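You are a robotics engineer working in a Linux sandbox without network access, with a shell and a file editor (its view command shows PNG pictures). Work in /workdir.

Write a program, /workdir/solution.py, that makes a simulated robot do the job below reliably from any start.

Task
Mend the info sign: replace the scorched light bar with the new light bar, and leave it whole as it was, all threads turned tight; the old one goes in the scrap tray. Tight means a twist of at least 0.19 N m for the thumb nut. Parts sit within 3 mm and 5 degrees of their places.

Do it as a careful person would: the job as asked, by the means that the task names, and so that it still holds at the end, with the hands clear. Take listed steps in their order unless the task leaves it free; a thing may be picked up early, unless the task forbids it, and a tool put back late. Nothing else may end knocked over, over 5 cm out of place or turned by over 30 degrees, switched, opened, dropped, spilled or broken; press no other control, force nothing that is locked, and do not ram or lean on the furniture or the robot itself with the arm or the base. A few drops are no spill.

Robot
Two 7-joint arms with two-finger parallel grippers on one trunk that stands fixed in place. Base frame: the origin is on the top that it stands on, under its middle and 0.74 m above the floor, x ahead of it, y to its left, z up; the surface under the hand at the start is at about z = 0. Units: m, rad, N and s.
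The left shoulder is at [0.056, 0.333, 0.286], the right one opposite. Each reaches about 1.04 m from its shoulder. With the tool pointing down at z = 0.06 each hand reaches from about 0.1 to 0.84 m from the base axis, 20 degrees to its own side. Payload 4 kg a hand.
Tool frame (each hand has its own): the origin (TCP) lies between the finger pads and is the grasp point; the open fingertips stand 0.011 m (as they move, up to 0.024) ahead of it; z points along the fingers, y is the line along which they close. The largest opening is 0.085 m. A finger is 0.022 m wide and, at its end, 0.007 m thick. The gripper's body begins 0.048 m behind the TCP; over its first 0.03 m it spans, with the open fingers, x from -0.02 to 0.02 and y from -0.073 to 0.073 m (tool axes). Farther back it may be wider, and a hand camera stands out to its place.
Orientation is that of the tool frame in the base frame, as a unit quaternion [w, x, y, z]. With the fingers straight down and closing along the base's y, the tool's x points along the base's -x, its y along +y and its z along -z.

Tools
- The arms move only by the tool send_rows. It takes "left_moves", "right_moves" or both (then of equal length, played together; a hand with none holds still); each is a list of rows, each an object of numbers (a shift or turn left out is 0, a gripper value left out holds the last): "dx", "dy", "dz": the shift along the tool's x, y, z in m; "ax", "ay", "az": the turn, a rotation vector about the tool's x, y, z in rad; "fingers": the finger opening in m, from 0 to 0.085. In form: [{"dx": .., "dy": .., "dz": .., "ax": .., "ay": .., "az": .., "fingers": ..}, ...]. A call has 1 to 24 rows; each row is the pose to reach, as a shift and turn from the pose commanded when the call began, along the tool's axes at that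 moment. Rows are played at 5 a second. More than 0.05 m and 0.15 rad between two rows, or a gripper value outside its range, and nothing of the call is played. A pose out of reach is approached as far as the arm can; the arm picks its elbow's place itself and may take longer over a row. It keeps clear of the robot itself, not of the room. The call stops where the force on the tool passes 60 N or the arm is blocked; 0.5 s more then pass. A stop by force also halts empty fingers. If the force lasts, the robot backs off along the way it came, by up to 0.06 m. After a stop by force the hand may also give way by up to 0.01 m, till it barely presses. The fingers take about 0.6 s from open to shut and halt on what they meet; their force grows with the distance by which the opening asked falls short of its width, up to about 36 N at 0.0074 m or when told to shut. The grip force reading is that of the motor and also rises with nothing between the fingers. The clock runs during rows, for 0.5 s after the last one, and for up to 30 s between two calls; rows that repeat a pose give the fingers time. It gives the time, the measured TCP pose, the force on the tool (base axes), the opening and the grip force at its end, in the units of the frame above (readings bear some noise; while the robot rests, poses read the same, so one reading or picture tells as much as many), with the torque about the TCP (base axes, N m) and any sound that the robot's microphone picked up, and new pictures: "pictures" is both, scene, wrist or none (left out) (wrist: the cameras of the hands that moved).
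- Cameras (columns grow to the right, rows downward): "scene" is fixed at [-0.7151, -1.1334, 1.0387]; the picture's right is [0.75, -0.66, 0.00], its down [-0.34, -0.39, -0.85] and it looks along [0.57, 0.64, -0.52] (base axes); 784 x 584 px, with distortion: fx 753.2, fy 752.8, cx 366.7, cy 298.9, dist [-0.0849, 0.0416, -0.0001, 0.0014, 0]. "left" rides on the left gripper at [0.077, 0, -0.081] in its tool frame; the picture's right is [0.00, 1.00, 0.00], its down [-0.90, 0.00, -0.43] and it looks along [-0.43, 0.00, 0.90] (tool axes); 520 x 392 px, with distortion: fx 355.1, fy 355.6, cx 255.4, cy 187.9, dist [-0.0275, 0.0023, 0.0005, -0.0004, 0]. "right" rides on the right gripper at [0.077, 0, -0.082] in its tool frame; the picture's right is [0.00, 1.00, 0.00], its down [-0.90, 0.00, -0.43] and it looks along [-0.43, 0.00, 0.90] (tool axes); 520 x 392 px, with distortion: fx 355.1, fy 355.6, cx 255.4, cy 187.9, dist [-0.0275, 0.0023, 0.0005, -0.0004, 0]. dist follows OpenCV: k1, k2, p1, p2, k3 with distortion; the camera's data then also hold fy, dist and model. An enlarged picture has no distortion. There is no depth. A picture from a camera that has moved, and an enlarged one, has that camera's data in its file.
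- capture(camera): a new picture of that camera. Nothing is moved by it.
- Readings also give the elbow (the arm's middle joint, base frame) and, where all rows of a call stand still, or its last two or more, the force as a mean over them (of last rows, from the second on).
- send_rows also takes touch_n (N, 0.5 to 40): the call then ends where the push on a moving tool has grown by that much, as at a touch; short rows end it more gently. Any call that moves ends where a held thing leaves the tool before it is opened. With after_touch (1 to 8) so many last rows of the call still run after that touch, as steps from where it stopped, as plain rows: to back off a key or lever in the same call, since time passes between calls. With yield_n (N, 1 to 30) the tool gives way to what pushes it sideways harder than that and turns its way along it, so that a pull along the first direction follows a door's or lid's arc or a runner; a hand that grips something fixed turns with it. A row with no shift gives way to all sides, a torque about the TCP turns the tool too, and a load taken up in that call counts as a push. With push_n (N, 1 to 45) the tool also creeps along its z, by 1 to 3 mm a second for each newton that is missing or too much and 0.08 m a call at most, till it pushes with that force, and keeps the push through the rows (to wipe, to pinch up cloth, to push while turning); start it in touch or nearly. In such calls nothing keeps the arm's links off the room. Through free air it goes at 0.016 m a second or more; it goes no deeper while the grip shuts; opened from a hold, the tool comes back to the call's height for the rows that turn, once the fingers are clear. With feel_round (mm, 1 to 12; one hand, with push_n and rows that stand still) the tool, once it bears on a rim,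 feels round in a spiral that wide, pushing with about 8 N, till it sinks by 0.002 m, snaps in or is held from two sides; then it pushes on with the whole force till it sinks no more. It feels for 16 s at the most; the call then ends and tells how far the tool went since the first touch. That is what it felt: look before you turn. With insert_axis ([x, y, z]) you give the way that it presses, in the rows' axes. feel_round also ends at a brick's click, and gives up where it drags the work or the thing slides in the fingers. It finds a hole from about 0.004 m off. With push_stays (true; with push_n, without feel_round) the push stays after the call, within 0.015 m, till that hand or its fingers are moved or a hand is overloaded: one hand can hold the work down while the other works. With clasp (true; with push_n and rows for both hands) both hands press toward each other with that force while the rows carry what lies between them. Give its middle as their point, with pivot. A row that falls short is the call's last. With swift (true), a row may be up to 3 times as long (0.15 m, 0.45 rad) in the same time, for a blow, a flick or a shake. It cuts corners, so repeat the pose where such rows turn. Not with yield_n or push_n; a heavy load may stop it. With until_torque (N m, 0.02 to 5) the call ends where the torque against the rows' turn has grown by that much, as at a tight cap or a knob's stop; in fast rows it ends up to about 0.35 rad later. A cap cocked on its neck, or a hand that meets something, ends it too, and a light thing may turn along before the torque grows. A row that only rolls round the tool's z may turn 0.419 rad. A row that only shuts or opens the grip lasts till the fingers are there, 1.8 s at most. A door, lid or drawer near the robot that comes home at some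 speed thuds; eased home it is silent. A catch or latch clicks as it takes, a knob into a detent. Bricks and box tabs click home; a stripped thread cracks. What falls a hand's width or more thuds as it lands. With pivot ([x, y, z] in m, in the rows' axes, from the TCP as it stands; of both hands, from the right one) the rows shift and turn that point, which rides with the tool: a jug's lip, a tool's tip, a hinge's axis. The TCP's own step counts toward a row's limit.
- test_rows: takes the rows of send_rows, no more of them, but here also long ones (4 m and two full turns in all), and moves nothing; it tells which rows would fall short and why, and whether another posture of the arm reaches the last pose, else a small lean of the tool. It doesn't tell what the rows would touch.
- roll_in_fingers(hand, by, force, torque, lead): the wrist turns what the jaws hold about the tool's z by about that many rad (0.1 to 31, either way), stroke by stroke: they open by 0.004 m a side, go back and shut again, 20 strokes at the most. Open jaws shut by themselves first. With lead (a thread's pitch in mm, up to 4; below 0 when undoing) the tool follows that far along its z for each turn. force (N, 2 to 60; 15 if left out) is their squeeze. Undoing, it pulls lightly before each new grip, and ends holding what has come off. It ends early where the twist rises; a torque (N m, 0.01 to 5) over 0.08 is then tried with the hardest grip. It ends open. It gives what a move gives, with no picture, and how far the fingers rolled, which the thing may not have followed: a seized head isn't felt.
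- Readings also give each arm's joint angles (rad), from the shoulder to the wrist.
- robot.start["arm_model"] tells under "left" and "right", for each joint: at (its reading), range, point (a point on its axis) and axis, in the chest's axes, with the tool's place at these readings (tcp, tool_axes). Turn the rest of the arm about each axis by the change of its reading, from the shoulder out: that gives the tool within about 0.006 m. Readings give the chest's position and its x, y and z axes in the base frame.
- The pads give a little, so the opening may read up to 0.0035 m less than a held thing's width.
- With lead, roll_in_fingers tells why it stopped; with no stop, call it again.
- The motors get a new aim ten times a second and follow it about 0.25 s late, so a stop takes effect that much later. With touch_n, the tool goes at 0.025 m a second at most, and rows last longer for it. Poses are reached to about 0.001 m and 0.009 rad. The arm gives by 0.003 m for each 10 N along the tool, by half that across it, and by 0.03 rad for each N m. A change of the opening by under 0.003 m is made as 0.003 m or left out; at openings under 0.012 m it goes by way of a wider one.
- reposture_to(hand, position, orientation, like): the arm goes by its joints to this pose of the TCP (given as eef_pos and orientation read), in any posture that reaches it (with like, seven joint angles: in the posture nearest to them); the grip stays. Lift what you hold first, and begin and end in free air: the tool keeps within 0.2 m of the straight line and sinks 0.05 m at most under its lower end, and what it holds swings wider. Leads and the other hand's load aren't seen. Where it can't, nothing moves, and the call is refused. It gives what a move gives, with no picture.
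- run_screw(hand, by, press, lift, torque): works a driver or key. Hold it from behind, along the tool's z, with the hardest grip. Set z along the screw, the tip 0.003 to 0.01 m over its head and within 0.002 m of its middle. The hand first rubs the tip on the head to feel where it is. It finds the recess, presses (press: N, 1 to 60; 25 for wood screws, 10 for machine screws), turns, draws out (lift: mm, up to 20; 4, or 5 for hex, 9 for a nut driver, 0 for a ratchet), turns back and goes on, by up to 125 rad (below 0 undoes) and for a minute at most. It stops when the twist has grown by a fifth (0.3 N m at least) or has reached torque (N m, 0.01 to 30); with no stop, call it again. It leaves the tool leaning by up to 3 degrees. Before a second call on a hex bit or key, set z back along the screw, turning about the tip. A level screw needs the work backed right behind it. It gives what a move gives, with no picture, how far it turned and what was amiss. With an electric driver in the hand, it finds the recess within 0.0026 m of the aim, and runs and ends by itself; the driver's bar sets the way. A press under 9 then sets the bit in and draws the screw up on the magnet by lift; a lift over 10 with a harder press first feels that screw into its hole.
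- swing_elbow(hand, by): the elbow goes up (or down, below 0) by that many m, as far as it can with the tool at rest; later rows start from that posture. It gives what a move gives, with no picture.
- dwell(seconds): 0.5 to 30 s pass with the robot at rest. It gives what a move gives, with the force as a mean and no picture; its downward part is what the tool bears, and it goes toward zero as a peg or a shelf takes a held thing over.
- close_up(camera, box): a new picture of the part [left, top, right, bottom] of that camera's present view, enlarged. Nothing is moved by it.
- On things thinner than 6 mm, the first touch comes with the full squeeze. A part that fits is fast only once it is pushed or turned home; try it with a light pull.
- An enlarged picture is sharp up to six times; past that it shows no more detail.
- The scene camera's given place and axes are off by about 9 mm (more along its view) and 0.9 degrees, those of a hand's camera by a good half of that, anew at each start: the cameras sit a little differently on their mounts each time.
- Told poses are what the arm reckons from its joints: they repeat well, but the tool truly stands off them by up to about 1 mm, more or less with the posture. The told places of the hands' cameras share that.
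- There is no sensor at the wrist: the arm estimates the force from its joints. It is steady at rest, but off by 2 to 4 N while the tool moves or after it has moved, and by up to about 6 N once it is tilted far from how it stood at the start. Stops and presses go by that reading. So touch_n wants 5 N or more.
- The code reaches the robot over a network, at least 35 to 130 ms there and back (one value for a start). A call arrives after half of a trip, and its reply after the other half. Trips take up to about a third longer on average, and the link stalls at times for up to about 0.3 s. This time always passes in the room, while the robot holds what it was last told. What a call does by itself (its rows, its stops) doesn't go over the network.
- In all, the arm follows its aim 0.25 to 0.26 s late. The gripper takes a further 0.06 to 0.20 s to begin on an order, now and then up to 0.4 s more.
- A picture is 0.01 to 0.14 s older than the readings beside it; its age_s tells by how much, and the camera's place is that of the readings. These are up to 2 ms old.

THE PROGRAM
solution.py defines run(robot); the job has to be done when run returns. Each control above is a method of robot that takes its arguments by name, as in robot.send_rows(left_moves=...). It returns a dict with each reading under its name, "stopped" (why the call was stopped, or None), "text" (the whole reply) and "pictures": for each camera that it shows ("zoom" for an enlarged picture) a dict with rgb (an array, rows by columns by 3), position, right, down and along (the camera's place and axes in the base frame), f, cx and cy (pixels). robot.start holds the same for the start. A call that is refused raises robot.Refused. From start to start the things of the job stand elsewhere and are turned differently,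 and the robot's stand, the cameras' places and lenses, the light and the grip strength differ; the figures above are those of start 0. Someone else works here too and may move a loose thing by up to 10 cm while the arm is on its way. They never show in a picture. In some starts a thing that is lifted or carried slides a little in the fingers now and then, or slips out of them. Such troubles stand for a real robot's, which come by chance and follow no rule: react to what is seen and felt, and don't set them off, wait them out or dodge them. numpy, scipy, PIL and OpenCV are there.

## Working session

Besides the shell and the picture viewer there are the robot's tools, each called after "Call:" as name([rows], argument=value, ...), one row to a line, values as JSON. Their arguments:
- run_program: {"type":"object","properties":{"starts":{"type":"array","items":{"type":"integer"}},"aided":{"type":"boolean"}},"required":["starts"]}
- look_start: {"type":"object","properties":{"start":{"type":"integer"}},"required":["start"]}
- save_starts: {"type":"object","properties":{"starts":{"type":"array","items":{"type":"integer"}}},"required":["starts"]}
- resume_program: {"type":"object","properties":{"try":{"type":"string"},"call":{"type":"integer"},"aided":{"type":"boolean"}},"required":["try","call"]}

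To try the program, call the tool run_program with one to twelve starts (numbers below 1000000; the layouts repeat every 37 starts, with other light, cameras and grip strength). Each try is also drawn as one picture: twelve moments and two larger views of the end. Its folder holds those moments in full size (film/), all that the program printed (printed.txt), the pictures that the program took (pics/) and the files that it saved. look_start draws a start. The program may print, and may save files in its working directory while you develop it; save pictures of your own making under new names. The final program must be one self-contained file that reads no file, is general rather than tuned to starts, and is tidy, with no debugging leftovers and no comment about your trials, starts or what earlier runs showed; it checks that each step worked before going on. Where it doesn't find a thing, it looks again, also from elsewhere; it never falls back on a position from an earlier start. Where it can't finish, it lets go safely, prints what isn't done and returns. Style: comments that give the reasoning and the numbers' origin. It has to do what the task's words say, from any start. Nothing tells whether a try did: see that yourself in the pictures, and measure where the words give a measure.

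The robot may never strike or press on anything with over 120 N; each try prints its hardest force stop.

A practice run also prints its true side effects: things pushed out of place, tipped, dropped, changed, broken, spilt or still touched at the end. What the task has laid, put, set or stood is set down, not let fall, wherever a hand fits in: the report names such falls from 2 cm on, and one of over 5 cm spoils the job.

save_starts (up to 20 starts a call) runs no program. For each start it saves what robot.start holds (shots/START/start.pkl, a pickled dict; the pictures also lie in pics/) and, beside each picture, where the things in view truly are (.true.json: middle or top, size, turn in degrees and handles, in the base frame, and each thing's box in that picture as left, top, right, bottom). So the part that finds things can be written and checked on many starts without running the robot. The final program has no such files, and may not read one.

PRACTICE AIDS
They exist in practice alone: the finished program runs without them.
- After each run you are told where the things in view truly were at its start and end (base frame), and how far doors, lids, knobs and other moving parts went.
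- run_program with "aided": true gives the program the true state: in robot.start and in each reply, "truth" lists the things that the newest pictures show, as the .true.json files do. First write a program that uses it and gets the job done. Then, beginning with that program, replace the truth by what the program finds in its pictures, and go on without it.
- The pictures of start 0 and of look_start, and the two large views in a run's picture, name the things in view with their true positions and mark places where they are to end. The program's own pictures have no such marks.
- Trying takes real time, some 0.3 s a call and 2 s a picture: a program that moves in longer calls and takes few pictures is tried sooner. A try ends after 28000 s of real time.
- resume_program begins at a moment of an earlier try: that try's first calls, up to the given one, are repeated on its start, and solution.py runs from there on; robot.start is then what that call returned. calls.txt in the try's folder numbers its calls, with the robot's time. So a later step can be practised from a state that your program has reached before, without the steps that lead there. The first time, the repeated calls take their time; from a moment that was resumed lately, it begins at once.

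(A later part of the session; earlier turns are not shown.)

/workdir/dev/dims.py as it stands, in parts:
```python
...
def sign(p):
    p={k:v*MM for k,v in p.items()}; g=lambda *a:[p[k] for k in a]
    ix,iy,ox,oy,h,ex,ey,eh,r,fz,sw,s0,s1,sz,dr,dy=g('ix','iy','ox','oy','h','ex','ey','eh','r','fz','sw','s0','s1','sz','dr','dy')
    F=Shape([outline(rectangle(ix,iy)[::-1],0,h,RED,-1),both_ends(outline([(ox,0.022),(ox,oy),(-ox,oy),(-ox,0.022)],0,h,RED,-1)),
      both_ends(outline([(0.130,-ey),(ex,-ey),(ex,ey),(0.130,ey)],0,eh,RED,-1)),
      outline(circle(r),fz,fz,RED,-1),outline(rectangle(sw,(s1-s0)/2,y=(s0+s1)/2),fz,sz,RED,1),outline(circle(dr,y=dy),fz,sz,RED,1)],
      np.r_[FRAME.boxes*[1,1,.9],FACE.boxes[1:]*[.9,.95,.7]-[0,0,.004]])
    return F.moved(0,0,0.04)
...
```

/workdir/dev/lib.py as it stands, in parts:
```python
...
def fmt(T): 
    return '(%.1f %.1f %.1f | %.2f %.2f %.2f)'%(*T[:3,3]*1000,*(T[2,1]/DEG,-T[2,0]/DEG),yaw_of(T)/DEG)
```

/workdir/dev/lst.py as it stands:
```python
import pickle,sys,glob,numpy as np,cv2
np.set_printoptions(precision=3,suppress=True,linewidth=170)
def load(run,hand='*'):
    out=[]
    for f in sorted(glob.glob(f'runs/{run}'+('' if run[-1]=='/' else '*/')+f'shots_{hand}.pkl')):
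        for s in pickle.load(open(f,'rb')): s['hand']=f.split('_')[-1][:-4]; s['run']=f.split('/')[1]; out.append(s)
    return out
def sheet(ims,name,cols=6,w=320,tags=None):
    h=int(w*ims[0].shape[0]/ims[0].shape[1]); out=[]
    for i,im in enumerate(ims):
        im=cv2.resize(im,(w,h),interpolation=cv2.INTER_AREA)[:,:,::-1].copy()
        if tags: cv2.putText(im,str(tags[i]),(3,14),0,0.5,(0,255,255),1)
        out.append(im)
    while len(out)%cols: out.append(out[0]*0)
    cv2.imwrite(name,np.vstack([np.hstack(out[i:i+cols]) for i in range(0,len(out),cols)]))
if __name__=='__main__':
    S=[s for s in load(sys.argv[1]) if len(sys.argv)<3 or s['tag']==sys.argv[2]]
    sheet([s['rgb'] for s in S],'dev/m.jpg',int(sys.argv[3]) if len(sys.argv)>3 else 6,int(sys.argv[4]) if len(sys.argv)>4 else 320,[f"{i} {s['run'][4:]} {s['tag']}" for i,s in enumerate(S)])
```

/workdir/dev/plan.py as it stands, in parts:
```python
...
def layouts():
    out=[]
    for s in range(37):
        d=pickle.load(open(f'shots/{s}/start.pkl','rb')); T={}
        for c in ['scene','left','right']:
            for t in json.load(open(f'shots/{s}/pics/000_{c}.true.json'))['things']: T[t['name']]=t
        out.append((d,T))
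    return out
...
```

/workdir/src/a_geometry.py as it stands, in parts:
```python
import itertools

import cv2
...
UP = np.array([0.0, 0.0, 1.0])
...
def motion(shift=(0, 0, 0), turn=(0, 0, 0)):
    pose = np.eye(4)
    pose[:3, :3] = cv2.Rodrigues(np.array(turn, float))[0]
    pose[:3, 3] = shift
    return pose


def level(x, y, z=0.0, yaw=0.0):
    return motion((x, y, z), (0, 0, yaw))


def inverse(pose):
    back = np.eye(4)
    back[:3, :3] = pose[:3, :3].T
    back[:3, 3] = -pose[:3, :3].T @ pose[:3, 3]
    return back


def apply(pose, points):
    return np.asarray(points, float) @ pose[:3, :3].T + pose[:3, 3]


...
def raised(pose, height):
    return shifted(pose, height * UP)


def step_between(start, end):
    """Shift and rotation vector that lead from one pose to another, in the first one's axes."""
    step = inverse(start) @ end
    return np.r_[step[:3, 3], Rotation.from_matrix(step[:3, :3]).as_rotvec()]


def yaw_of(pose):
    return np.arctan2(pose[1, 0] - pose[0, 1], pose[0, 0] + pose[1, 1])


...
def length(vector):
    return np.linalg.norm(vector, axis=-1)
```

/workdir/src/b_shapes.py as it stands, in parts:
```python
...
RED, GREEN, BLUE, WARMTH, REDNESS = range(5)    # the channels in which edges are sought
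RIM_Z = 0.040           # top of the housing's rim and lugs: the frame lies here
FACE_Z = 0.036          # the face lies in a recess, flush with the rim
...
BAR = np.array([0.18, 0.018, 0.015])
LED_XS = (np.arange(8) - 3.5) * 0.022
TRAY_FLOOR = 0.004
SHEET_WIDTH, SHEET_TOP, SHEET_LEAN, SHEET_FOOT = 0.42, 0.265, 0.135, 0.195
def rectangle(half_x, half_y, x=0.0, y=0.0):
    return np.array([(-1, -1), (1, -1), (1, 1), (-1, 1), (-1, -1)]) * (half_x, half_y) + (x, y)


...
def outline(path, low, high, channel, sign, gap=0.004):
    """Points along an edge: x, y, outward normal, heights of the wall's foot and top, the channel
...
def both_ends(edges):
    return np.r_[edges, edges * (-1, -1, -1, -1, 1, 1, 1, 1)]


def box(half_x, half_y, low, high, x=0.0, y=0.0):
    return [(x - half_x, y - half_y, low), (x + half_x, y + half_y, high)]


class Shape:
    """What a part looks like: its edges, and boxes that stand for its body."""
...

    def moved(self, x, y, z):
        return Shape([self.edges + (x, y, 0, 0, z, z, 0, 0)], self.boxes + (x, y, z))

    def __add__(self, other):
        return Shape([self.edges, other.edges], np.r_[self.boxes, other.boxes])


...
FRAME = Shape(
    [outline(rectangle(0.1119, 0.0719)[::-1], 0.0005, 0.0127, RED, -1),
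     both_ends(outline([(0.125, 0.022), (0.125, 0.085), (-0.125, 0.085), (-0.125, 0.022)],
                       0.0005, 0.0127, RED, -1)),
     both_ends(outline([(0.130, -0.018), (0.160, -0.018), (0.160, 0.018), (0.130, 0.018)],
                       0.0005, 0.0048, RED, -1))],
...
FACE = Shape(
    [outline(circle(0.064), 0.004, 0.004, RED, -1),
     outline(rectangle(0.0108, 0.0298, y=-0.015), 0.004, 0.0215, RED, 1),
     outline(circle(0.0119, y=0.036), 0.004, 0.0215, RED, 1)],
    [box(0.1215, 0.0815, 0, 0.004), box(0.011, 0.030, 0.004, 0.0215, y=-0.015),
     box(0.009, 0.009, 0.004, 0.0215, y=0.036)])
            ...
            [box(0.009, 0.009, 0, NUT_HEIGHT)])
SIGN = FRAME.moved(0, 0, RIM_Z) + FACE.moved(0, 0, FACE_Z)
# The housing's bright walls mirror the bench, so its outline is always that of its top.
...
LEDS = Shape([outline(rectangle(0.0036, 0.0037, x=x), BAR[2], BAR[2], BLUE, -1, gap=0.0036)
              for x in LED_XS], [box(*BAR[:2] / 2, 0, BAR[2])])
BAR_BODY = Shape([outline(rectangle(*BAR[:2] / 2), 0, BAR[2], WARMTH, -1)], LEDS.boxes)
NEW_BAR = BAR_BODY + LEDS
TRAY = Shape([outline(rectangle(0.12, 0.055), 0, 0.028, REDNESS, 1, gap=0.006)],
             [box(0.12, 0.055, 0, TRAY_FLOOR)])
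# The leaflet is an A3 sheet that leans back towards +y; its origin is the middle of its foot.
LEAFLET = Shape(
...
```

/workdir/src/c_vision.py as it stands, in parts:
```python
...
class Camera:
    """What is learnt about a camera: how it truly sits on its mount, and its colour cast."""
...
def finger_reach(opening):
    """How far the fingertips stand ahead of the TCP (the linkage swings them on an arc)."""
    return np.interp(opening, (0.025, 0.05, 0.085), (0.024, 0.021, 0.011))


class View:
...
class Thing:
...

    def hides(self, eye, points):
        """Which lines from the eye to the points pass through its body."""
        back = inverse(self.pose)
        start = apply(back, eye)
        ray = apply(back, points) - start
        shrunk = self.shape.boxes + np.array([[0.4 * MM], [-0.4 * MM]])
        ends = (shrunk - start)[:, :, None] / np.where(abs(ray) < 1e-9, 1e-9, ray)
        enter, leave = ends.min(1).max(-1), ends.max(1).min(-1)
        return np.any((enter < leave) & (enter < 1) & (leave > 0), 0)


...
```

View /workdir/dev/m.jpg

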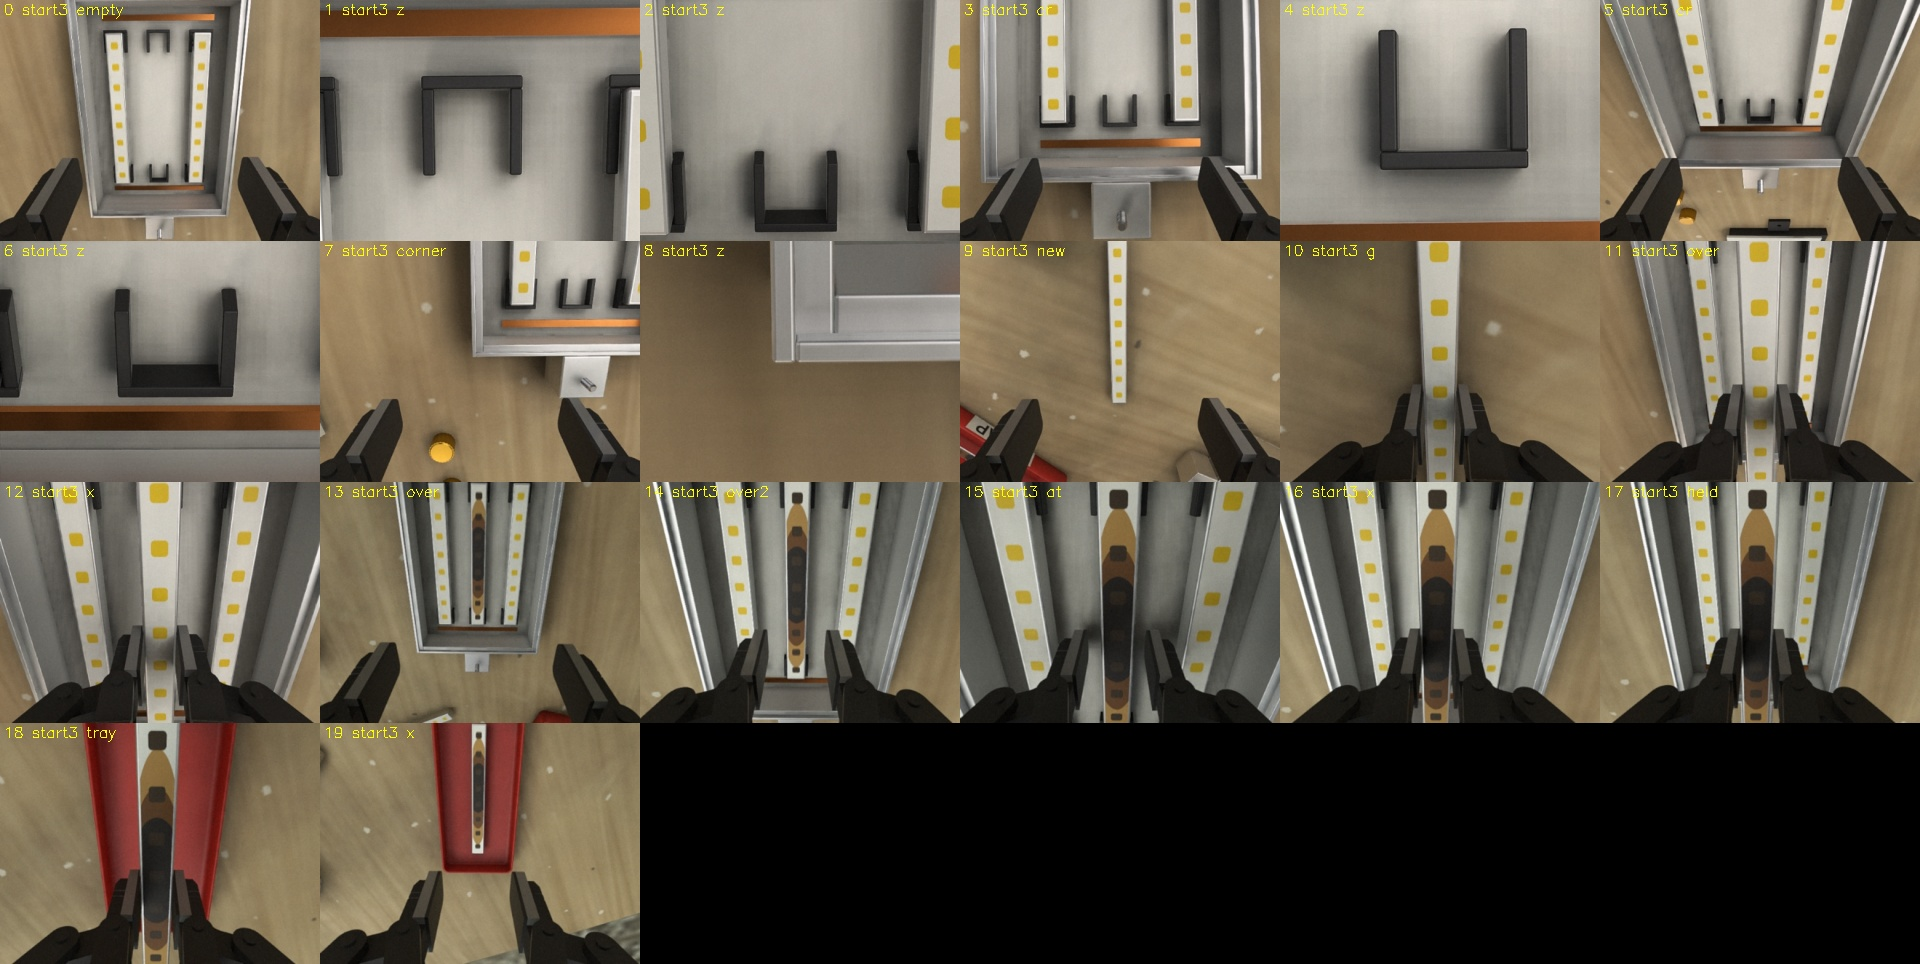

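```bash
cd /workdir; cat runs/020_start3/printed.txt | cut -c1-420 | head -60; sed -n 1,12p runs/020_start3/calls.txt | cut -c1-200; cat dev/x13.py
```

```text
touch t 767.1 left p [0.3478 0.2575 0.0879] F [-1.7 -2.5 -0.6] T [ 0.36 -0.17 -0.01] w 0.0248 42.8 q [ 0.26  0.37  0.03  2.3  -0.02  0.47 -1.68] stopped in row 5 (left hand): the force on the tool changed by as much as was asked; the commanded pose now lies on the row's line, as far along as the tool got []
     [('mb nut', [0.348, 0.257, 0.062], -35.0, 0), ('ousing', [0.331, 0.114, 0.027], -96.0, 0)]
feel t 773.6 left p [0.3459 0.2584 0.0848] F [ 0.5 -1.5 -0.7] T [ 0.26  0.   -0.11] w 0.0248 42.7 q [ 0.26  0.38  0.03  2.3  -0.02  0.46 -1.67] stopped in row 3 (left hand): it sank and bears again, or is held from two sides; the commanded pose is now the measured one ['the left tool went since the first touch: [-0.0019, 0.001, -0.0029]']
     [('mb nut', [0.346, 0.258, 0.059], -35.0, 0), ('ousing', [0.331, 0.114, 0.027], -96.0, 0)]
push turn t 780.3 left p [0.3455 0.2582 0.0844] F [-2.4 -2.1 10. ] T [ 0.19  0.05 -0.06] w 0.0248 43.1 q [-0.52  0.65 -1.06  2.28  0.91  0.74  1.44] None []
     [('mb nut', [0.346, 0.258, 0.059], 91.0, 0), ('ousing', [0.331, 0.114, 0.027], -96.0, 0)]
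regrip t 786.1 left p [0.3458 0.2582 0.0813] F [ 0.7 -1.8 -1.4] T [0.25 0.08 0.15] w 0.0248 42.3 q [ 0.91  0.51  0.9   2.33 -0.72  0.61 -0.9 ] None []
turn t 789.5 left p [0.3457 0.2585 0.0806] F [-4.9 -4.4 -1.1] T [ 0.19 -0.11 -0.06] w 0.0248 42.6 q [-0.6   0.84 -1.3   2.28  1.09  0.95  1.24] None []
     [('mb nut', [0.345, 0.258, 0.058], -144.0, 0), ('ousing', [0.33, 0.114, 0.027], -96.0, 0)]
regrip t 796.1 left p [0.3457 0.2585 0.0804] F [-1.5 -0.8 -2.1] T [ 0.1  -0.02  0.13] w 0.0245 43.0 q [ 0.81  0.47  0.75  2.32 -0.61  0.56 -1.03] None []
turn t 799.5 left p [0.3457 0.2585 0.0801] F [-4.2 -3.5 -1.8] T [ 0.09 -0.11 -0.11] w 0.0245 42.3 q [-0.58  0.81 -1.25  2.28  1.07  0.9   1.26] None []
     [('mb nut', [0.346, 0.259, 0.057], -18.0, 0), ('ousing', [0.331, 0.114, 0.027], -96.0, 0)]
regrip t 805.7 left p [0.3458 0.2584 0.08  ] F [-3.  -1.4 -1.1] T [ 0.32  0.   -0.08] w 0.0245 42.8 q [ 0.88  0.5   0.86  2.33 -0.7   0.6  -0.93] None []
turn t 809.0 left p [0.3462 0.259  0.0796] F [-3.5  0.1 -2.3] T [ 0.12 -0.05  0.03] w 0.0245 42.7 q [-0.6   0.85 -1.3   2.28  1.1   0.94  1.22] None []
     [('mb nut', [0.346, 0.259, 0.057], 106.0, 0), ('ousing', [0.331, 0.114, 0.027], -96.0, 0)]
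regrip t 815.2 left p [0.3455 0.2584 0.0794] F [-2.1 -1.7 -1.8] T [0.26 0.07 0.  ] w 0.0248 43.1 q [ 0.83  0.48  0.77  2.33 -0.64  0.56 -1.  ] None []
turn t 818.6 left p [0.346  0.2585 0.0789] F [-3.4  1.7 -2.3] T [-0.11 -0.07  0.08] w 0.0248 42.6 q [-0.58  0.81 -1.25  2.28  1.08  0.9   1.25] None []
     [('mb nut', [0.346, 0.259, 0.056], -130.0, 0), ('ousing', [0.331, 0.114, 0.027], -96.0, 0)]
regrip t 824.2 left p [0.346  0.2582 0.0783] F [ 0.2 -1.8 -1.9] T [ 0.23  0.18 -0.03] w 0.0248 42.3 q [ 0.83  0.48  0.78  2.33 -0.65  0.56 -1.  ] None []
turn t 827.6 left p [0.3462 0.2588 0.0774] F [-4.3  0.2 -1.2] T [ 0.08 -0.2  -0.18] w 0.0248 42.8 q [-0.59  0.83 -1.26  2.28  1.09  0.92  1.25] None []
     [('mb nut', [0.346, 0.259, 0.055], -6.0, 0), ('ousing', [0.331, 0.114, 0.027], -96.0, 0)]
regrip t 833.3 left p [0.3455 0.2577 0.0777] F [-2.4 -2.8 -1.1] T [ 0.33  0.03 -0.01] w 0.0248 42.8 q [ 0.77  0.46  0.69  2.33 -0.59  0.53 -1.06] None []
turn t 836.7 left p [0.3458 0.259  0.0773] F [-2.7  1.  -2.6] T [ 0.16 -0.08 -0.14] w 0.0248 43.0 q [-0.56  0.78 -1.19  2.28  1.04  0.85  1.29] None []
     [('mb nut', [0.345, 0.259, 0.055], 119.0, 0), ('ousing', [0.33, 0.114, 0.027], -96.0, 0)]
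regrip t 842.2 left p [0.3449 0.2582 0.077 ] F [-2.4 -0.7 -0.6] T [ 0.24 -0.02 -0.06] w 0.0248 42.2 q [ 0.83  0.48  0.78  2.34 -0.67  0.55 -0.97] None []
turn t 845.7 left p [0.3457 0.2586 0.077 ] F [-3.6 -0.9  1.6] T [0.24 0.21 0.11] w 0.0245 43.0 q [-0.56  0.76 -1.17  2.28  1.03  0.83  1.31] None []
     [('mb nut', [0.345, 0.259, 0.054], -112.0, 0), ('ousing', [0.33, 0.114, 0.027], -96.0, 0)]
regrip t 852.3 left p [0.3454 0.2581 0.0766] F [-2.  -1.9 -1.5] T [0.07 0.06 0.  ] w 0.0241 43.6 q [ 0.7   0.45  0.6   2.33 -0.52  0.51 -1.13] None []
turn t 855.7 left p [0.3465 0.2588 0.0769] F [-3.2  1.8  0.8] T [-0.04  0.02  0.05] w 0.0241 42.6 q [-0.6   0.87 -1.31  2.28  1.12  0.96  1.21] None []
     [('mb nut', [0.346, 0.259, 0.053], 13.0, 0), ('ousing', [0.331, 0.114, 0.027], -96.0, 0)]
dwell t 856.8 left p [0.3465 0.2588 0.0769] F [-3.3  2.7  1.3] T [-0.07  0.    0.04] w 0.0241 42.5 q [-0.6   0.87 -1.31  2.28  1.12  0.96  1.21] None []
dwell t 857.8 left p [0.3465 0.2588 0.0769] F [-3.2  2.8  1.3] T [-0.07  0.    0.04] w 0.0241 43.0 q [-0.6   0.87 -1.31  2.28  1.12  0.96  1.21] None []
1 2.9 s send_rows
2 5.8 s send_rows
3 6.8 s send_rows
4 7.5 s send_rows
5 7.6 s capture
6 35.3 s roll_in_fingers
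7 35.3 s capture
8 75.3 s roll_in_fingers
9 75.3 s capture
10 115.0 s roll_in_fingers
11 189.8 s roll_in_fingers
12 190.5 s send_rows
def run(robot):
    L=H(robot,'left')
    L.grip(0.028,1); L.move(L.p+[0,0,0.08]); r=tr(L,'sign frame','sign housing')
    yaw=np.radians(-96.7); c=np.array([0.3340,0.1135,0]); S=Rz(yaw)
    def P(x,y,z): return c+S@np.array([x,y,z])
    jgo(L,[0.4793,0.33,0.1],4.6); L.move([0.4793,0.33,0.0335],fingers=0.04); L.move([0.4793,0.33,0.0335]); L.grip(0,1); L.say('grip')
    L.move(L.p+[0,0,0.09]); ty=yaw+2*np.pi
    jgo(L,P(-0.145,0,0.105),ty); tr(L,'thumb nut','sign housing'); L.shot('z',[175,130,335,250])
    for x,y in [(0,0),(0.001,0),(0.002,0),(0.003,0),(-0.001,0),(-0.002,0),(-0.003,0),(0,0.001),(0,0.002),(0,0.003),(0,-0.001),(0,-0.002),(0,-0.003)]:
        L.move(P(x-0.145,y,0.092),down(ty)); 
        L.move(P(x-0.145,y,0.078),down(ty),touch_n=5,step=0.002)
        print((x,y),'to',S.T@(L.p-c)*1000+[145,0,0],L.F,bool(L.last['stopped']),L.last['time_s'])
        L.move(L.p+[0,0,0.093-L.p[2]])
    tr(L,'thumb nut','sign housing')
```

```bash
cd /workdir; python - <<'E'
s=open('src/b_shapes.py').read()
s=s.replace('''    def moved(self, x, y, z):
        return Shape([self.edges + (x, y, 0, 0, z, z, 0, 0)], self.boxes + (x, y, z))
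''','''    def at(self, pose):
        """The same shape at a level pose, in which it is turned little or end for end."""
        edges, turn = self.edges.copy(), level(0, 0, 0, yaw_of(pose))[:2, :2]
        edges[:, :2] = edges[:, :2] @ turn.T + pose[:2, 3]
        edges[:, 2:4] = edges[:, 2:4] @ turn.T
        edges[:, 4:6] += pose[2, 3]
        return Shape([edges], np.sort(self.boxes * (*np.sign(np.diag(turn)), 1), 1) + pose[:3, 3])
''')
s=s.replace("SIGN = FRAME.moved(0, 0, RIM_Z) + FACE.moved(0, 0, FACE_Z)","SIGN = FRAME.at(level(0, 0, RIM_Z)) + FACE.at(level(0, 0, FACE_Z))")
s=s.replace('''TRAY = Shape([outline(rectangle(0.12, 0.055), 0, 0.028, REDNESS, 1, gap=0.006)],
             [box(0.12, 0.055, 0, TRAY_FLOOR)])
''','''# Away from the burn, the scorched bar's dead diodes stand out dark.
OLD_BAR = Shape([BAR_BODY.edges] + [outline(rectangle(0.0036, 0.0037, x=x), BAR[2], BAR[2], RED, -1, gap=0.0018)
                                    for x in LED_XS[[0, 1, -2, -1]]], LEDS.boxes)
TRAY = Shape([both_ends(outline(side, 0, TRAY_TOP, REDNESS, 1, gap=0.005))
              for side in ([(-0.11, -0.055), (0.11, -0.055)], [(0.12, -0.045), (0.12, 0.045)])],
             [box(0.0015, 0.055, 0, TRAY_TOP, x=x) for x in (-0.1185, 0.1185)]
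             + [box(0.12, 0.0015, 0, TRAY_TOP, y=y) for y in (-0.0535, 0.0535)])
''')
s=s.replace("TRAY_FLOOR = 0.004","TRAY_FLOOR, TRAY_TOP = 0.004, 0.028")
open('src/b_shapes.py','w').write(s)
E
cat > dev/t3.py <<'E'
from lib import *
A=load('014'); B=load('011')
cam=Camera(); C=load('012')
print([(i,s['tag'],s['hand']) for i,s in enumerate(B)]); print([(i,s['tag'],s['hand']) for i,s in enumerate(C)])
sheet([s['rgb'] for s in B+C],'dev/m.jpg',7,270,[f"{i} {s['tag']}" for i,s in enumerate(B+C)])
E
python dev/t3.py
```

```text
[(0, 'over stud', 'left'), (1, 'z', 'left'), (2, 'x', 'left'), (3, 'x', 'left'), (4, 'x', 'left'), (5, 'x', 'left'), (6, 'nonuts', 'left')]
[(0, 'rail', 'left'), (1, 'x', 'left'), (2, 'x', 'left'), (3, 'x', 'left'), (4, 'z', 'left'), (5, 'z', 'left'), (6, 'face2', 'left'), (7, 'stem', 'left'), (8, 'stem', 'left'), (9, 'x', 'left'), (10, 'x', 'left'), (11, 'open', 'left'), (12, 'z', 'left'), (13, 'z', 'left'), (14, 'z', 'left'), (15, 'z', 'left'), (16, 'open2', 'left'), (17, 'open3', 'left'), (18, 'open4', 'left'), (19, 'z', 'left'), (20, 'open5', 'left'), (21, 'open6', 'left'), (22, 'z', 'left')]
```

View /workdir/dev/m.jpg

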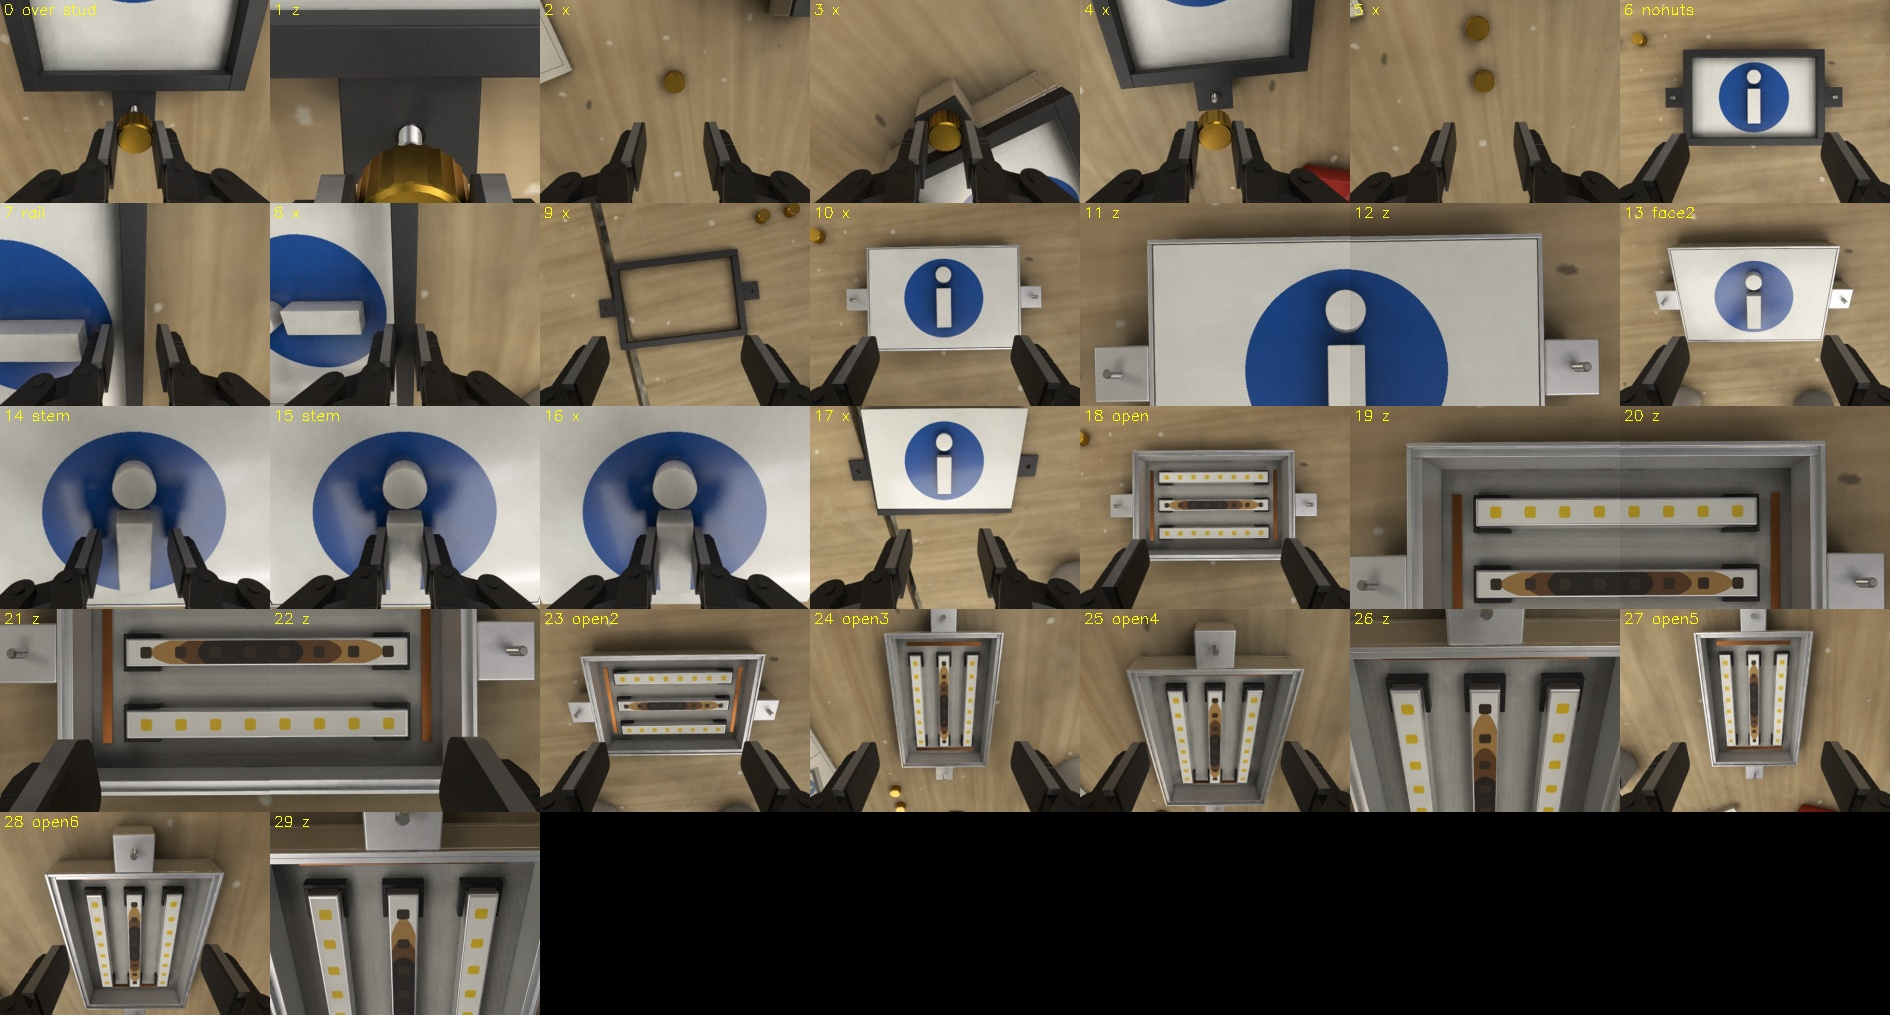

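```bash
cd /workdir; cat > src/d_arm.py <<'E'


# ---------------------------------------------------------------- the arms
# Lengths and limits are those of the robot's arm model. The right arm mirrors the left one.

SHOULDER = np.array([0.06, 0.33, 0.286])
UPPER_ARM, FOREARM, HAND = 0.4208, 0.3144, 0.3095
JOINT_ENDS = np.array([3.054, 2.199, 3.054, 2.531, 3.054, 2.042, 3.054])
OPEN = 0.085
CRUISE = 0.085          # things are carried this high: the sign with its nuts stands 0.061 high
ROLL_STEP = 0.41        # the most that a row may roll round the tool's z
ROW_KEYS = ("dx", "dy", "dz", "ax", "ay", "az")


class Trouble(Exception):
    """Something went otherwise than planned. The step is looked at afresh and tried again."""


def pointing_down(x, y, z, yaw, tilt=0.0):
    """A tool pose whose camera looks along `yaw`. A tilt above zero leans the wrist that way too,
    which lifts the camera."""
    return level(x, y, z, yaw) @ motion(turn=(0, np.pi + tilt, 0))


def turns(axis, angles):
    return Rotation.from_rotvec(np.outer(angles, np.eye(3)[axis])).as_matrix()


def gap_to_line(points, start, end):
    way = end - start
    share = np.sum((points - start) * way, -1) / np.sum(way * way, -1)
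    return length(points - start - np.clip(share, 0, 1)[..., None] * way)


def hand_balls(opening):
    """Balls (x, y, z in the tool's frame, radius) that stand for fingers, knuckles, wrist, camera."""
    tip = finger_reach(opening) - 0.004
    half = [(x, opening / 2 + 0.004, tip, 0.004) for x in (-0.007, 0.007)]
    half += [(0, opening / 2 + 0.006, tip - 0.025, 0.011), (0, 0.03 + 0.27 * opening, -0.062, 0.024)]
    wrist = [(0, 0, -back, 0.05) for back in (0.11, 0.17, 0.24, HAND)]
    return np.r_[half, np.multiply(half, (1, -1, 1, 1)), wrist, [(0.08, 0, -0.095, 0.035)]]


class Room:
    """What the arms keep clear of, besides each other."""

    # The arms' columns, and the foot and pole of the mast between them: two ends and a radius.
    POSTS = [(SHOULDER * (1, side, 0), SHOULDER * (1, side, 1), 0.055) for side in (1, -1)] + [
        (np.zeros(3), 0.09 * UP, 0.07), (0.09 * UP, np.array([-0.15, 0, 0.9]), 0.04)]

    def __init__(self):
        self.leaflet = None

    def lowest_flight(self):
        """Until it is known where the leaflet stands, everything passes over its top."""
        return CRUISE - 0.017 if self.leaflet else SHEET_TOP + 0.04

    def gaps(self, points, things=()):
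        gaps = np.min([gap_to_line(points, *ends) - radius for *ends, radius in self.POSTS], 0)
        if self.leaflet:
            x, y, z = np.moveaxis(apply(inverse(self.leaflet.pose), points), -1, 0)
            before = (z * SHEET_LEAN - y * SHEET_TOP) / np.hypot(SHEET_LEAN, SHEET_TOP)
            outside = np.max([abs(x) - SHEET_WIDTH / 2, before, y - SHEET_FOOT, z - SHEET_TOP], 0)
            gaps = np.minimum(gaps, outside - 0.01)
        low = points[..., 2] < 0.15
        for thing in things:
            gaps[low] = np.minimum(gaps[low], thing.gaps(points[low]))
        return gaps


class Arm:
    def __init__(self, robot, name, room):
        self.robot, self.name, self.room = robot, name, room
        self.side = 1 if name == "left" else -1
        self.mirror = np.diag([1.0, self.side, 1.0, 1.0])
        self.shoulder = SHOULDER * (1, self.side, 1)
        self.camera, self.other = Camera(), None
        self.load, self.hold = None, None    # the part in the fingers, and its pose in the tool's frame
        self.read(robot.start)

    def read(self, reply):
        w, x, y, z = reply[self.name + "_orientation"]
        self.pose = motion(reply[self.name + "_eef_pos"], Rotation.from_quat([x, y, z, w]).as_rotvec())
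        self.joints = np.array(reply[self.name + "_joint angles"])
        self.force = np.array(reply[self.name + "_contact_force"])
        self.torque = np.array(reply[self.name + "_wrist_torque"])
        self.opening = reply[self.name + "_grip_width"]
        if self.load:
            self.load.pose = self.pose @ self.hold

    def bearing(self, point):
        x, y = point[:2] - self.shoulder[:2]
        return np.arctan2(y, x)

    # ---- reckoning

    def postures(self, tools):
        """Joint angles that reach some tool poses with the elbow straight up."""
        tools = self.mirror @ np.reshape(tools, (-1, 4, 4)) @ self.mirror
        out = tools[:, :3, 3] - HAND * tools[:, :3, 2] - SHOULDER
        bearing = np.arctan2(out[:, 1], out[:, 0])
        bend = np.arccos(np.clip((length(out) ** 2 - UPPER_ARM ** 2 - FOREARM ** 2)
                                 / (2 * UPPER_ARM * FOREARM), -1, 1))
        lean = (np.arctan2(length(out[:, :2]), out[:, 2])
                - np.arctan2(FOREARM * np.sin(bend), UPPER_ARM + FOREARM * np.cos(bend)))
        wrist = turns(1, -lean - bend) @ turns(2, -bearing) @ tools[:, :3, :3]
        sign = np.where(wrist[:, 0, 2] < 0, -1, 1)    # of two ways, the one that rolls the forearm less
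        return np.c_[-bearing, lean, 0 * lean, bend,
                     np.arctan2(sign * wrist[:, 1, 2], sign * wrist[:, 0, 2]),
                     sign * np.arccos(np.clip(wrist[:, 2, 2], -1, 1)),
                     np.arctan2(-sign * wrist[:, 2, 1], sign * wrist[:, 2, 0])]

    def chain(self, joints):
        """Elbows, wrists and tool poses at some joint angles."""
        q = np.reshape(joints, (-1, 7)).T
        upper = turns(2, -q[0]) @ turns(1, q[1])
        fore = upper @ turns(2, q[2]) @ turns(1, q[3])
        elbows = SHOULDER + UPPER_ARM * upper[:, :, 2]
        wrists = elbows + FOREARM * fore[:, :, 2]
        tools = np.tile(np.eye(4), (len(elbows), 1, 1))
        tools[:, :3, :3] = fore @ turns(2, q[4]) @ turns(1, q[5]) @ turns(2, q[6] - np.pi)
        tools[:, :3, 3] = wrists + HAND * tools[:, :3, 2]
        return elbows @ self.mirror[:3, :3], wrists @ self.mirror[:3, :3], self.mirror @ tools @ self.mirror

    def clearance(self, joints, balls, things=(), floor=-np.inf):
        """For each posture, the least gap between balls that ride with the tool and anything else."""
        elbows, _, tools = self.chain(joints)
        points = np.einsum("nij,mj->nmi", tools[:, :3, :3], balls[:, :3]) + tools[:, None, :3, 3]
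        elbow, wrist, tool = (place[0] for place in self.other.chain(self.other.joints))
        limbs = [(self.shoulder, elbows[:, None], 0.05), (self.other.shoulder, elbow, 0.06),
                 (elbow, wrist, 0.06), (wrist, tool[:3, 3], 0.12)]
        gaps = [gap_to_line(points, *ends) - radius for *ends, radius in limbs]
        return np.min(np.min([*gaps, self.room.gaps(points, things), points[..., 2] - floor], 0) - balls[:, 3], 1)

    def strain(self, tools, opening, things=(), lifts=(0,)):
        """How awkward it is to be at each tool pose and at some heights straight over it: 0 for
        comfortable, about 1 at a joint's end or next to an obstacle, infinite for impossible."""
        tools, balls = np.reshape(tools, (-1, 4, 4)), hand_balls(opening)
        total, first = np.zeros(len(tools)), self.postures(tools)
        for lift in lifts:
            able = np.flatnonzero(np.isfinite(total))
            if not len(able):
                break
            joints = self.postures(raised(tools[able], lift))
            spare = np.minimum(np.min(JOINT_ENDS - abs(joints), 1), (joints[:, 3] - 0.15) / 2)
            spare[np.max(abs(joints - first[able]), 1) > 1.2] = 0    # the wrist would have to flip
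            gap = np.full(len(able), -1.0)
            if np.any(spare > 0.06):
                gap[spare > 0.06] = self.clearance(joints[spare > 0.06], balls, things)
            cost = (np.maximum(1 - spare / 0.35, 0) ** 2 + np.maximum(1 - gap / 0.03, 0) ** 2
                    + 0.5 * np.maximum(1 - abs(joints[:, 5]) / 0.35, 0) ** 2)    # a straight wrist
            total[able] = np.maximum(total[able], np.where(gap > 0, cost, np.inf))
        return total

    def effort(self, tools):
        """The longest way that a joint has to go to each tool pose, in rad."""
        return np.max(abs(self.postures(tools) - self.joints), 1)

    def route(self, goal):
        """The shortest clear chain of postures to a pose, by up to two stops in the open."""
        stops = [self.joints, self.postures(goal)[0]]
        for near, far, reach, height in itertools.product((0, 1), (0, 1), (0.3, 0.42), (0.2, 0.32, 0.48)):
            place = self.chain(stops[near])[2][0, :3, 3]
            x, y, _ = self.shoulder + level(0, 0, 0, self.bearing(place))[:3, 0] * reach
            stops.append(np.r_[self.postures(pointing_down(x, y, height, 0))[0, :6], stops[far][6]])
        balls, floor = hand_balls(self.opening), self.room.lowest_flight()
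        if self.load:
            corners = apply(self.hold, self.load.shape.corners())
            balls = np.r_[balls, np.c_[corners, np.zeros(len(corners))]]
        enough = min(0.01, self.clearance(stops[:2], balls, floor=floor).min() - 0.003)

        @functools.cache
        def clear(a, b):
            return self.clearance(np.linspace(stops[a], stops[b], 40), balls, floor=floor).min() > enough

        ways = [(0, *between, 1) for count in range(3)
                for between in itertools.permutations(range(2, len(stops)), count)]
        for way in sorted(ways, key=lambda way: sum(0.3 + length(stops[a] - stops[b]) for a, b in zip(way, way[1:]))):
            if all(map(clear, way, way[1:])):
                return [stops[index] for index in way]
        raise Trouble(f"the {self.name} arm finds no clear way")

    # ---- moving

    def command(self, call, **arguments):
        """Makes a call that moves this arm, and returns why it was stopped, if it was."""
        try:
            reply = call(**arguments)
        except self.robot.Refused as refusal:
            raise Trouble(f"a move of the {self.name} arm was refused: {refusal}") from None
        self.read(reply)
        if self.load and self.opening < self.load.width - 0.005:
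            part, self.load = self.load, None
            part.lost = True
            raise Trouble(f"the {part.name} slipped out of the fingers")
        return reply["stopped"]

    def send(self, rows, **options):
        return self.command(self.robot.send_rows, **{self.name + "_moves": rows}, **options)

    def grip(self, opening):
        if abs(opening - self.opening) > 0.002:
            self.send([{"fingers": float(opening)}])

    def slide(self, goal, step=0.04, **options):
        """Goes straight to a pose. Returns True if a touch or a stop ended the move before that."""
        while True:
            way = step_between(self.pose, goal)
            count = int(max(length(way[:3]) / step, length(way[3:]) / 0.13)) + 1
            rows = [dict(zip(ROW_KEYS, (way * k / count).tolist())) for k in range(1, min(count, 24) + 1)]
            if self.send(rows, **options):
                return True
            if count <= 24:
                self.check_arrival(goal)
                return False

    def check_arrival(self, goal):
        """Rows that fall short aren't reported as a stop."""
        miss = step_between(self.pose, goal)
        if length(miss[:3]) > 0.006 or length(miss[3:]) > 0.05:
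            raise Trouble(f"the {self.name} arm fell short of its aim")

    def approach(self, goal, step=0.04):
        """Goes straight to a pose, slowly enough to stop at anything that is in the way."""
        if self.slide(goal, step, touch_n=8):
            raise Trouble(f"something is in the way of the {self.name} hand")

    def lowest_point(self):
        balls = hand_balls(self.opening)
        lowest = np.min(apply(self.pose, balls[:, :3])[:, 2] - balls[:, 3])
        if self.load:
            lowest = min(lowest, apply(self.load.pose, self.load.shape.corners())[:, 2].min())
        return lowest

    def rise(self):
        lacking = self.room.lowest_flight() + 0.017 - self.lowest_point()
        if lacking > 0.005:
            self.slide(raised(self.pose, lacking))

    def travel(self, goal):
        """Goes to a pose in the open, and arrives with the elbow up."""
        self.rise()
        stops = self.route(goal)
        for start, end in zip(stops, stops[1:]):
            count = int(np.max(abs(end - start)) / 2.5) + 1    # long turns are made in parts
            for joints in np.linspace(start, end, count + 1)[1:]:
                tool = self.chain(joints)[2][0]
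                x, y, z, w = Rotation.from_matrix(tool[:3, :3]).as_quat().tolist()
                if self.command(self.robot.reposture_to, hand=self.name, position=tool[:3, 3].tolist(),
                                orientation=[w, x, y, z], like=joints.tolist()):
                    raise Trouble(f"the {self.name} arm was stopped on its way")
        self.check_arrival(goal)

    def rest(self):
        """Waits high up on its own side, where it is out of the other arm's way."""
        goal = pointing_down(0.2, self.side * 0.62, 0.45, 0)
        if length(self.pose[:3, 3] - goal[:3, 3]) > 0.02:
            joints = np.r_[self.postures(goal)[0, :6], np.clip(self.joints[6], -2, 2)]
            self.travel(self.chain(joints)[2][0])

    def look(self):
        picture = self.robot.capture(camera=self.name)["pictures"][self.name]
        return View(picture, self.camera, self.pose, self.opening)


def roll(start, end, sink=0.0):
    """Rows that roll the tool from one angle to another, while it goes `sink` along its z."""
    count = int(abs(end - start) / ROLL_STEP) + 1
    return [{"az": float(start + (end - start) * k / count), "dz": float(sink * k / count)}
            for k in range(1, count + 1)]
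E
python - <<'E'
s=open('src/a_geometry.py').read()
s=s.replace("import itertools\n","import functools\nimport itertools\n")
open('src/a_geometry.py','w').write(s)
s=open('src/b_shapes.py').read()
s=s.replace('''    def __add__(self, other):''','''    def corners(self):
        return np.array([corner for low, high in self.boxes for corner in itertools.product(*zip(low, high))])

    def __add__(self, other):''')
open('src/b_shapes.py','w').write(s)
s=open('src/c_vision.py').read()
s=s.replace('''    def hides(self, eye, points):''','''    def gaps(self, points):
        """The distance from each point to its body."""
        local = apply(inverse(self.pose), points)
        return np.min([length(local - np.clip(local, low, high)) for low, high in self.shape.boxes], 0)

    def hides(self, eye, points):''')
open('src/c_vision.py','w').write(s)
E
cat > dev/t4.py <<'E'
from lib import *
from plan import layouts
class R: pass
err=[]
for d,T in layouts():
    r=R(); r.start=d; room=Room()
    for n in ('left','right'):
        a=Arm(r,n,room); e,w,t=a.chain(a.joints); err.append([*abs(step_between(t[0],a.pose)),length(e[0]-d[n+'_elbow'])])
        q=a.postures(a.pose); assert abs(step_between(a.chain(q)[2][0],a.pose)).max()<1e-6
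print(np.max(err,0))
print(fmt(pointing_down(0,0,0,0)),pointing_down(0,0,0,0,0.3))
E
python dev/t4.py
```

```text
[0.017 0.014 0.008 0.002 0.003 0.003 0.014]
(0.0 0.0 0.0 | 0.00 0.00 0.00) [[-0.955  0.    -0.296  0.   ]
 [ 0.     1.     0.     0.   ]
 [ 0.296  0.    -0.955  0.   ]
 [ 0.     0.     0.     1.   ]]
```

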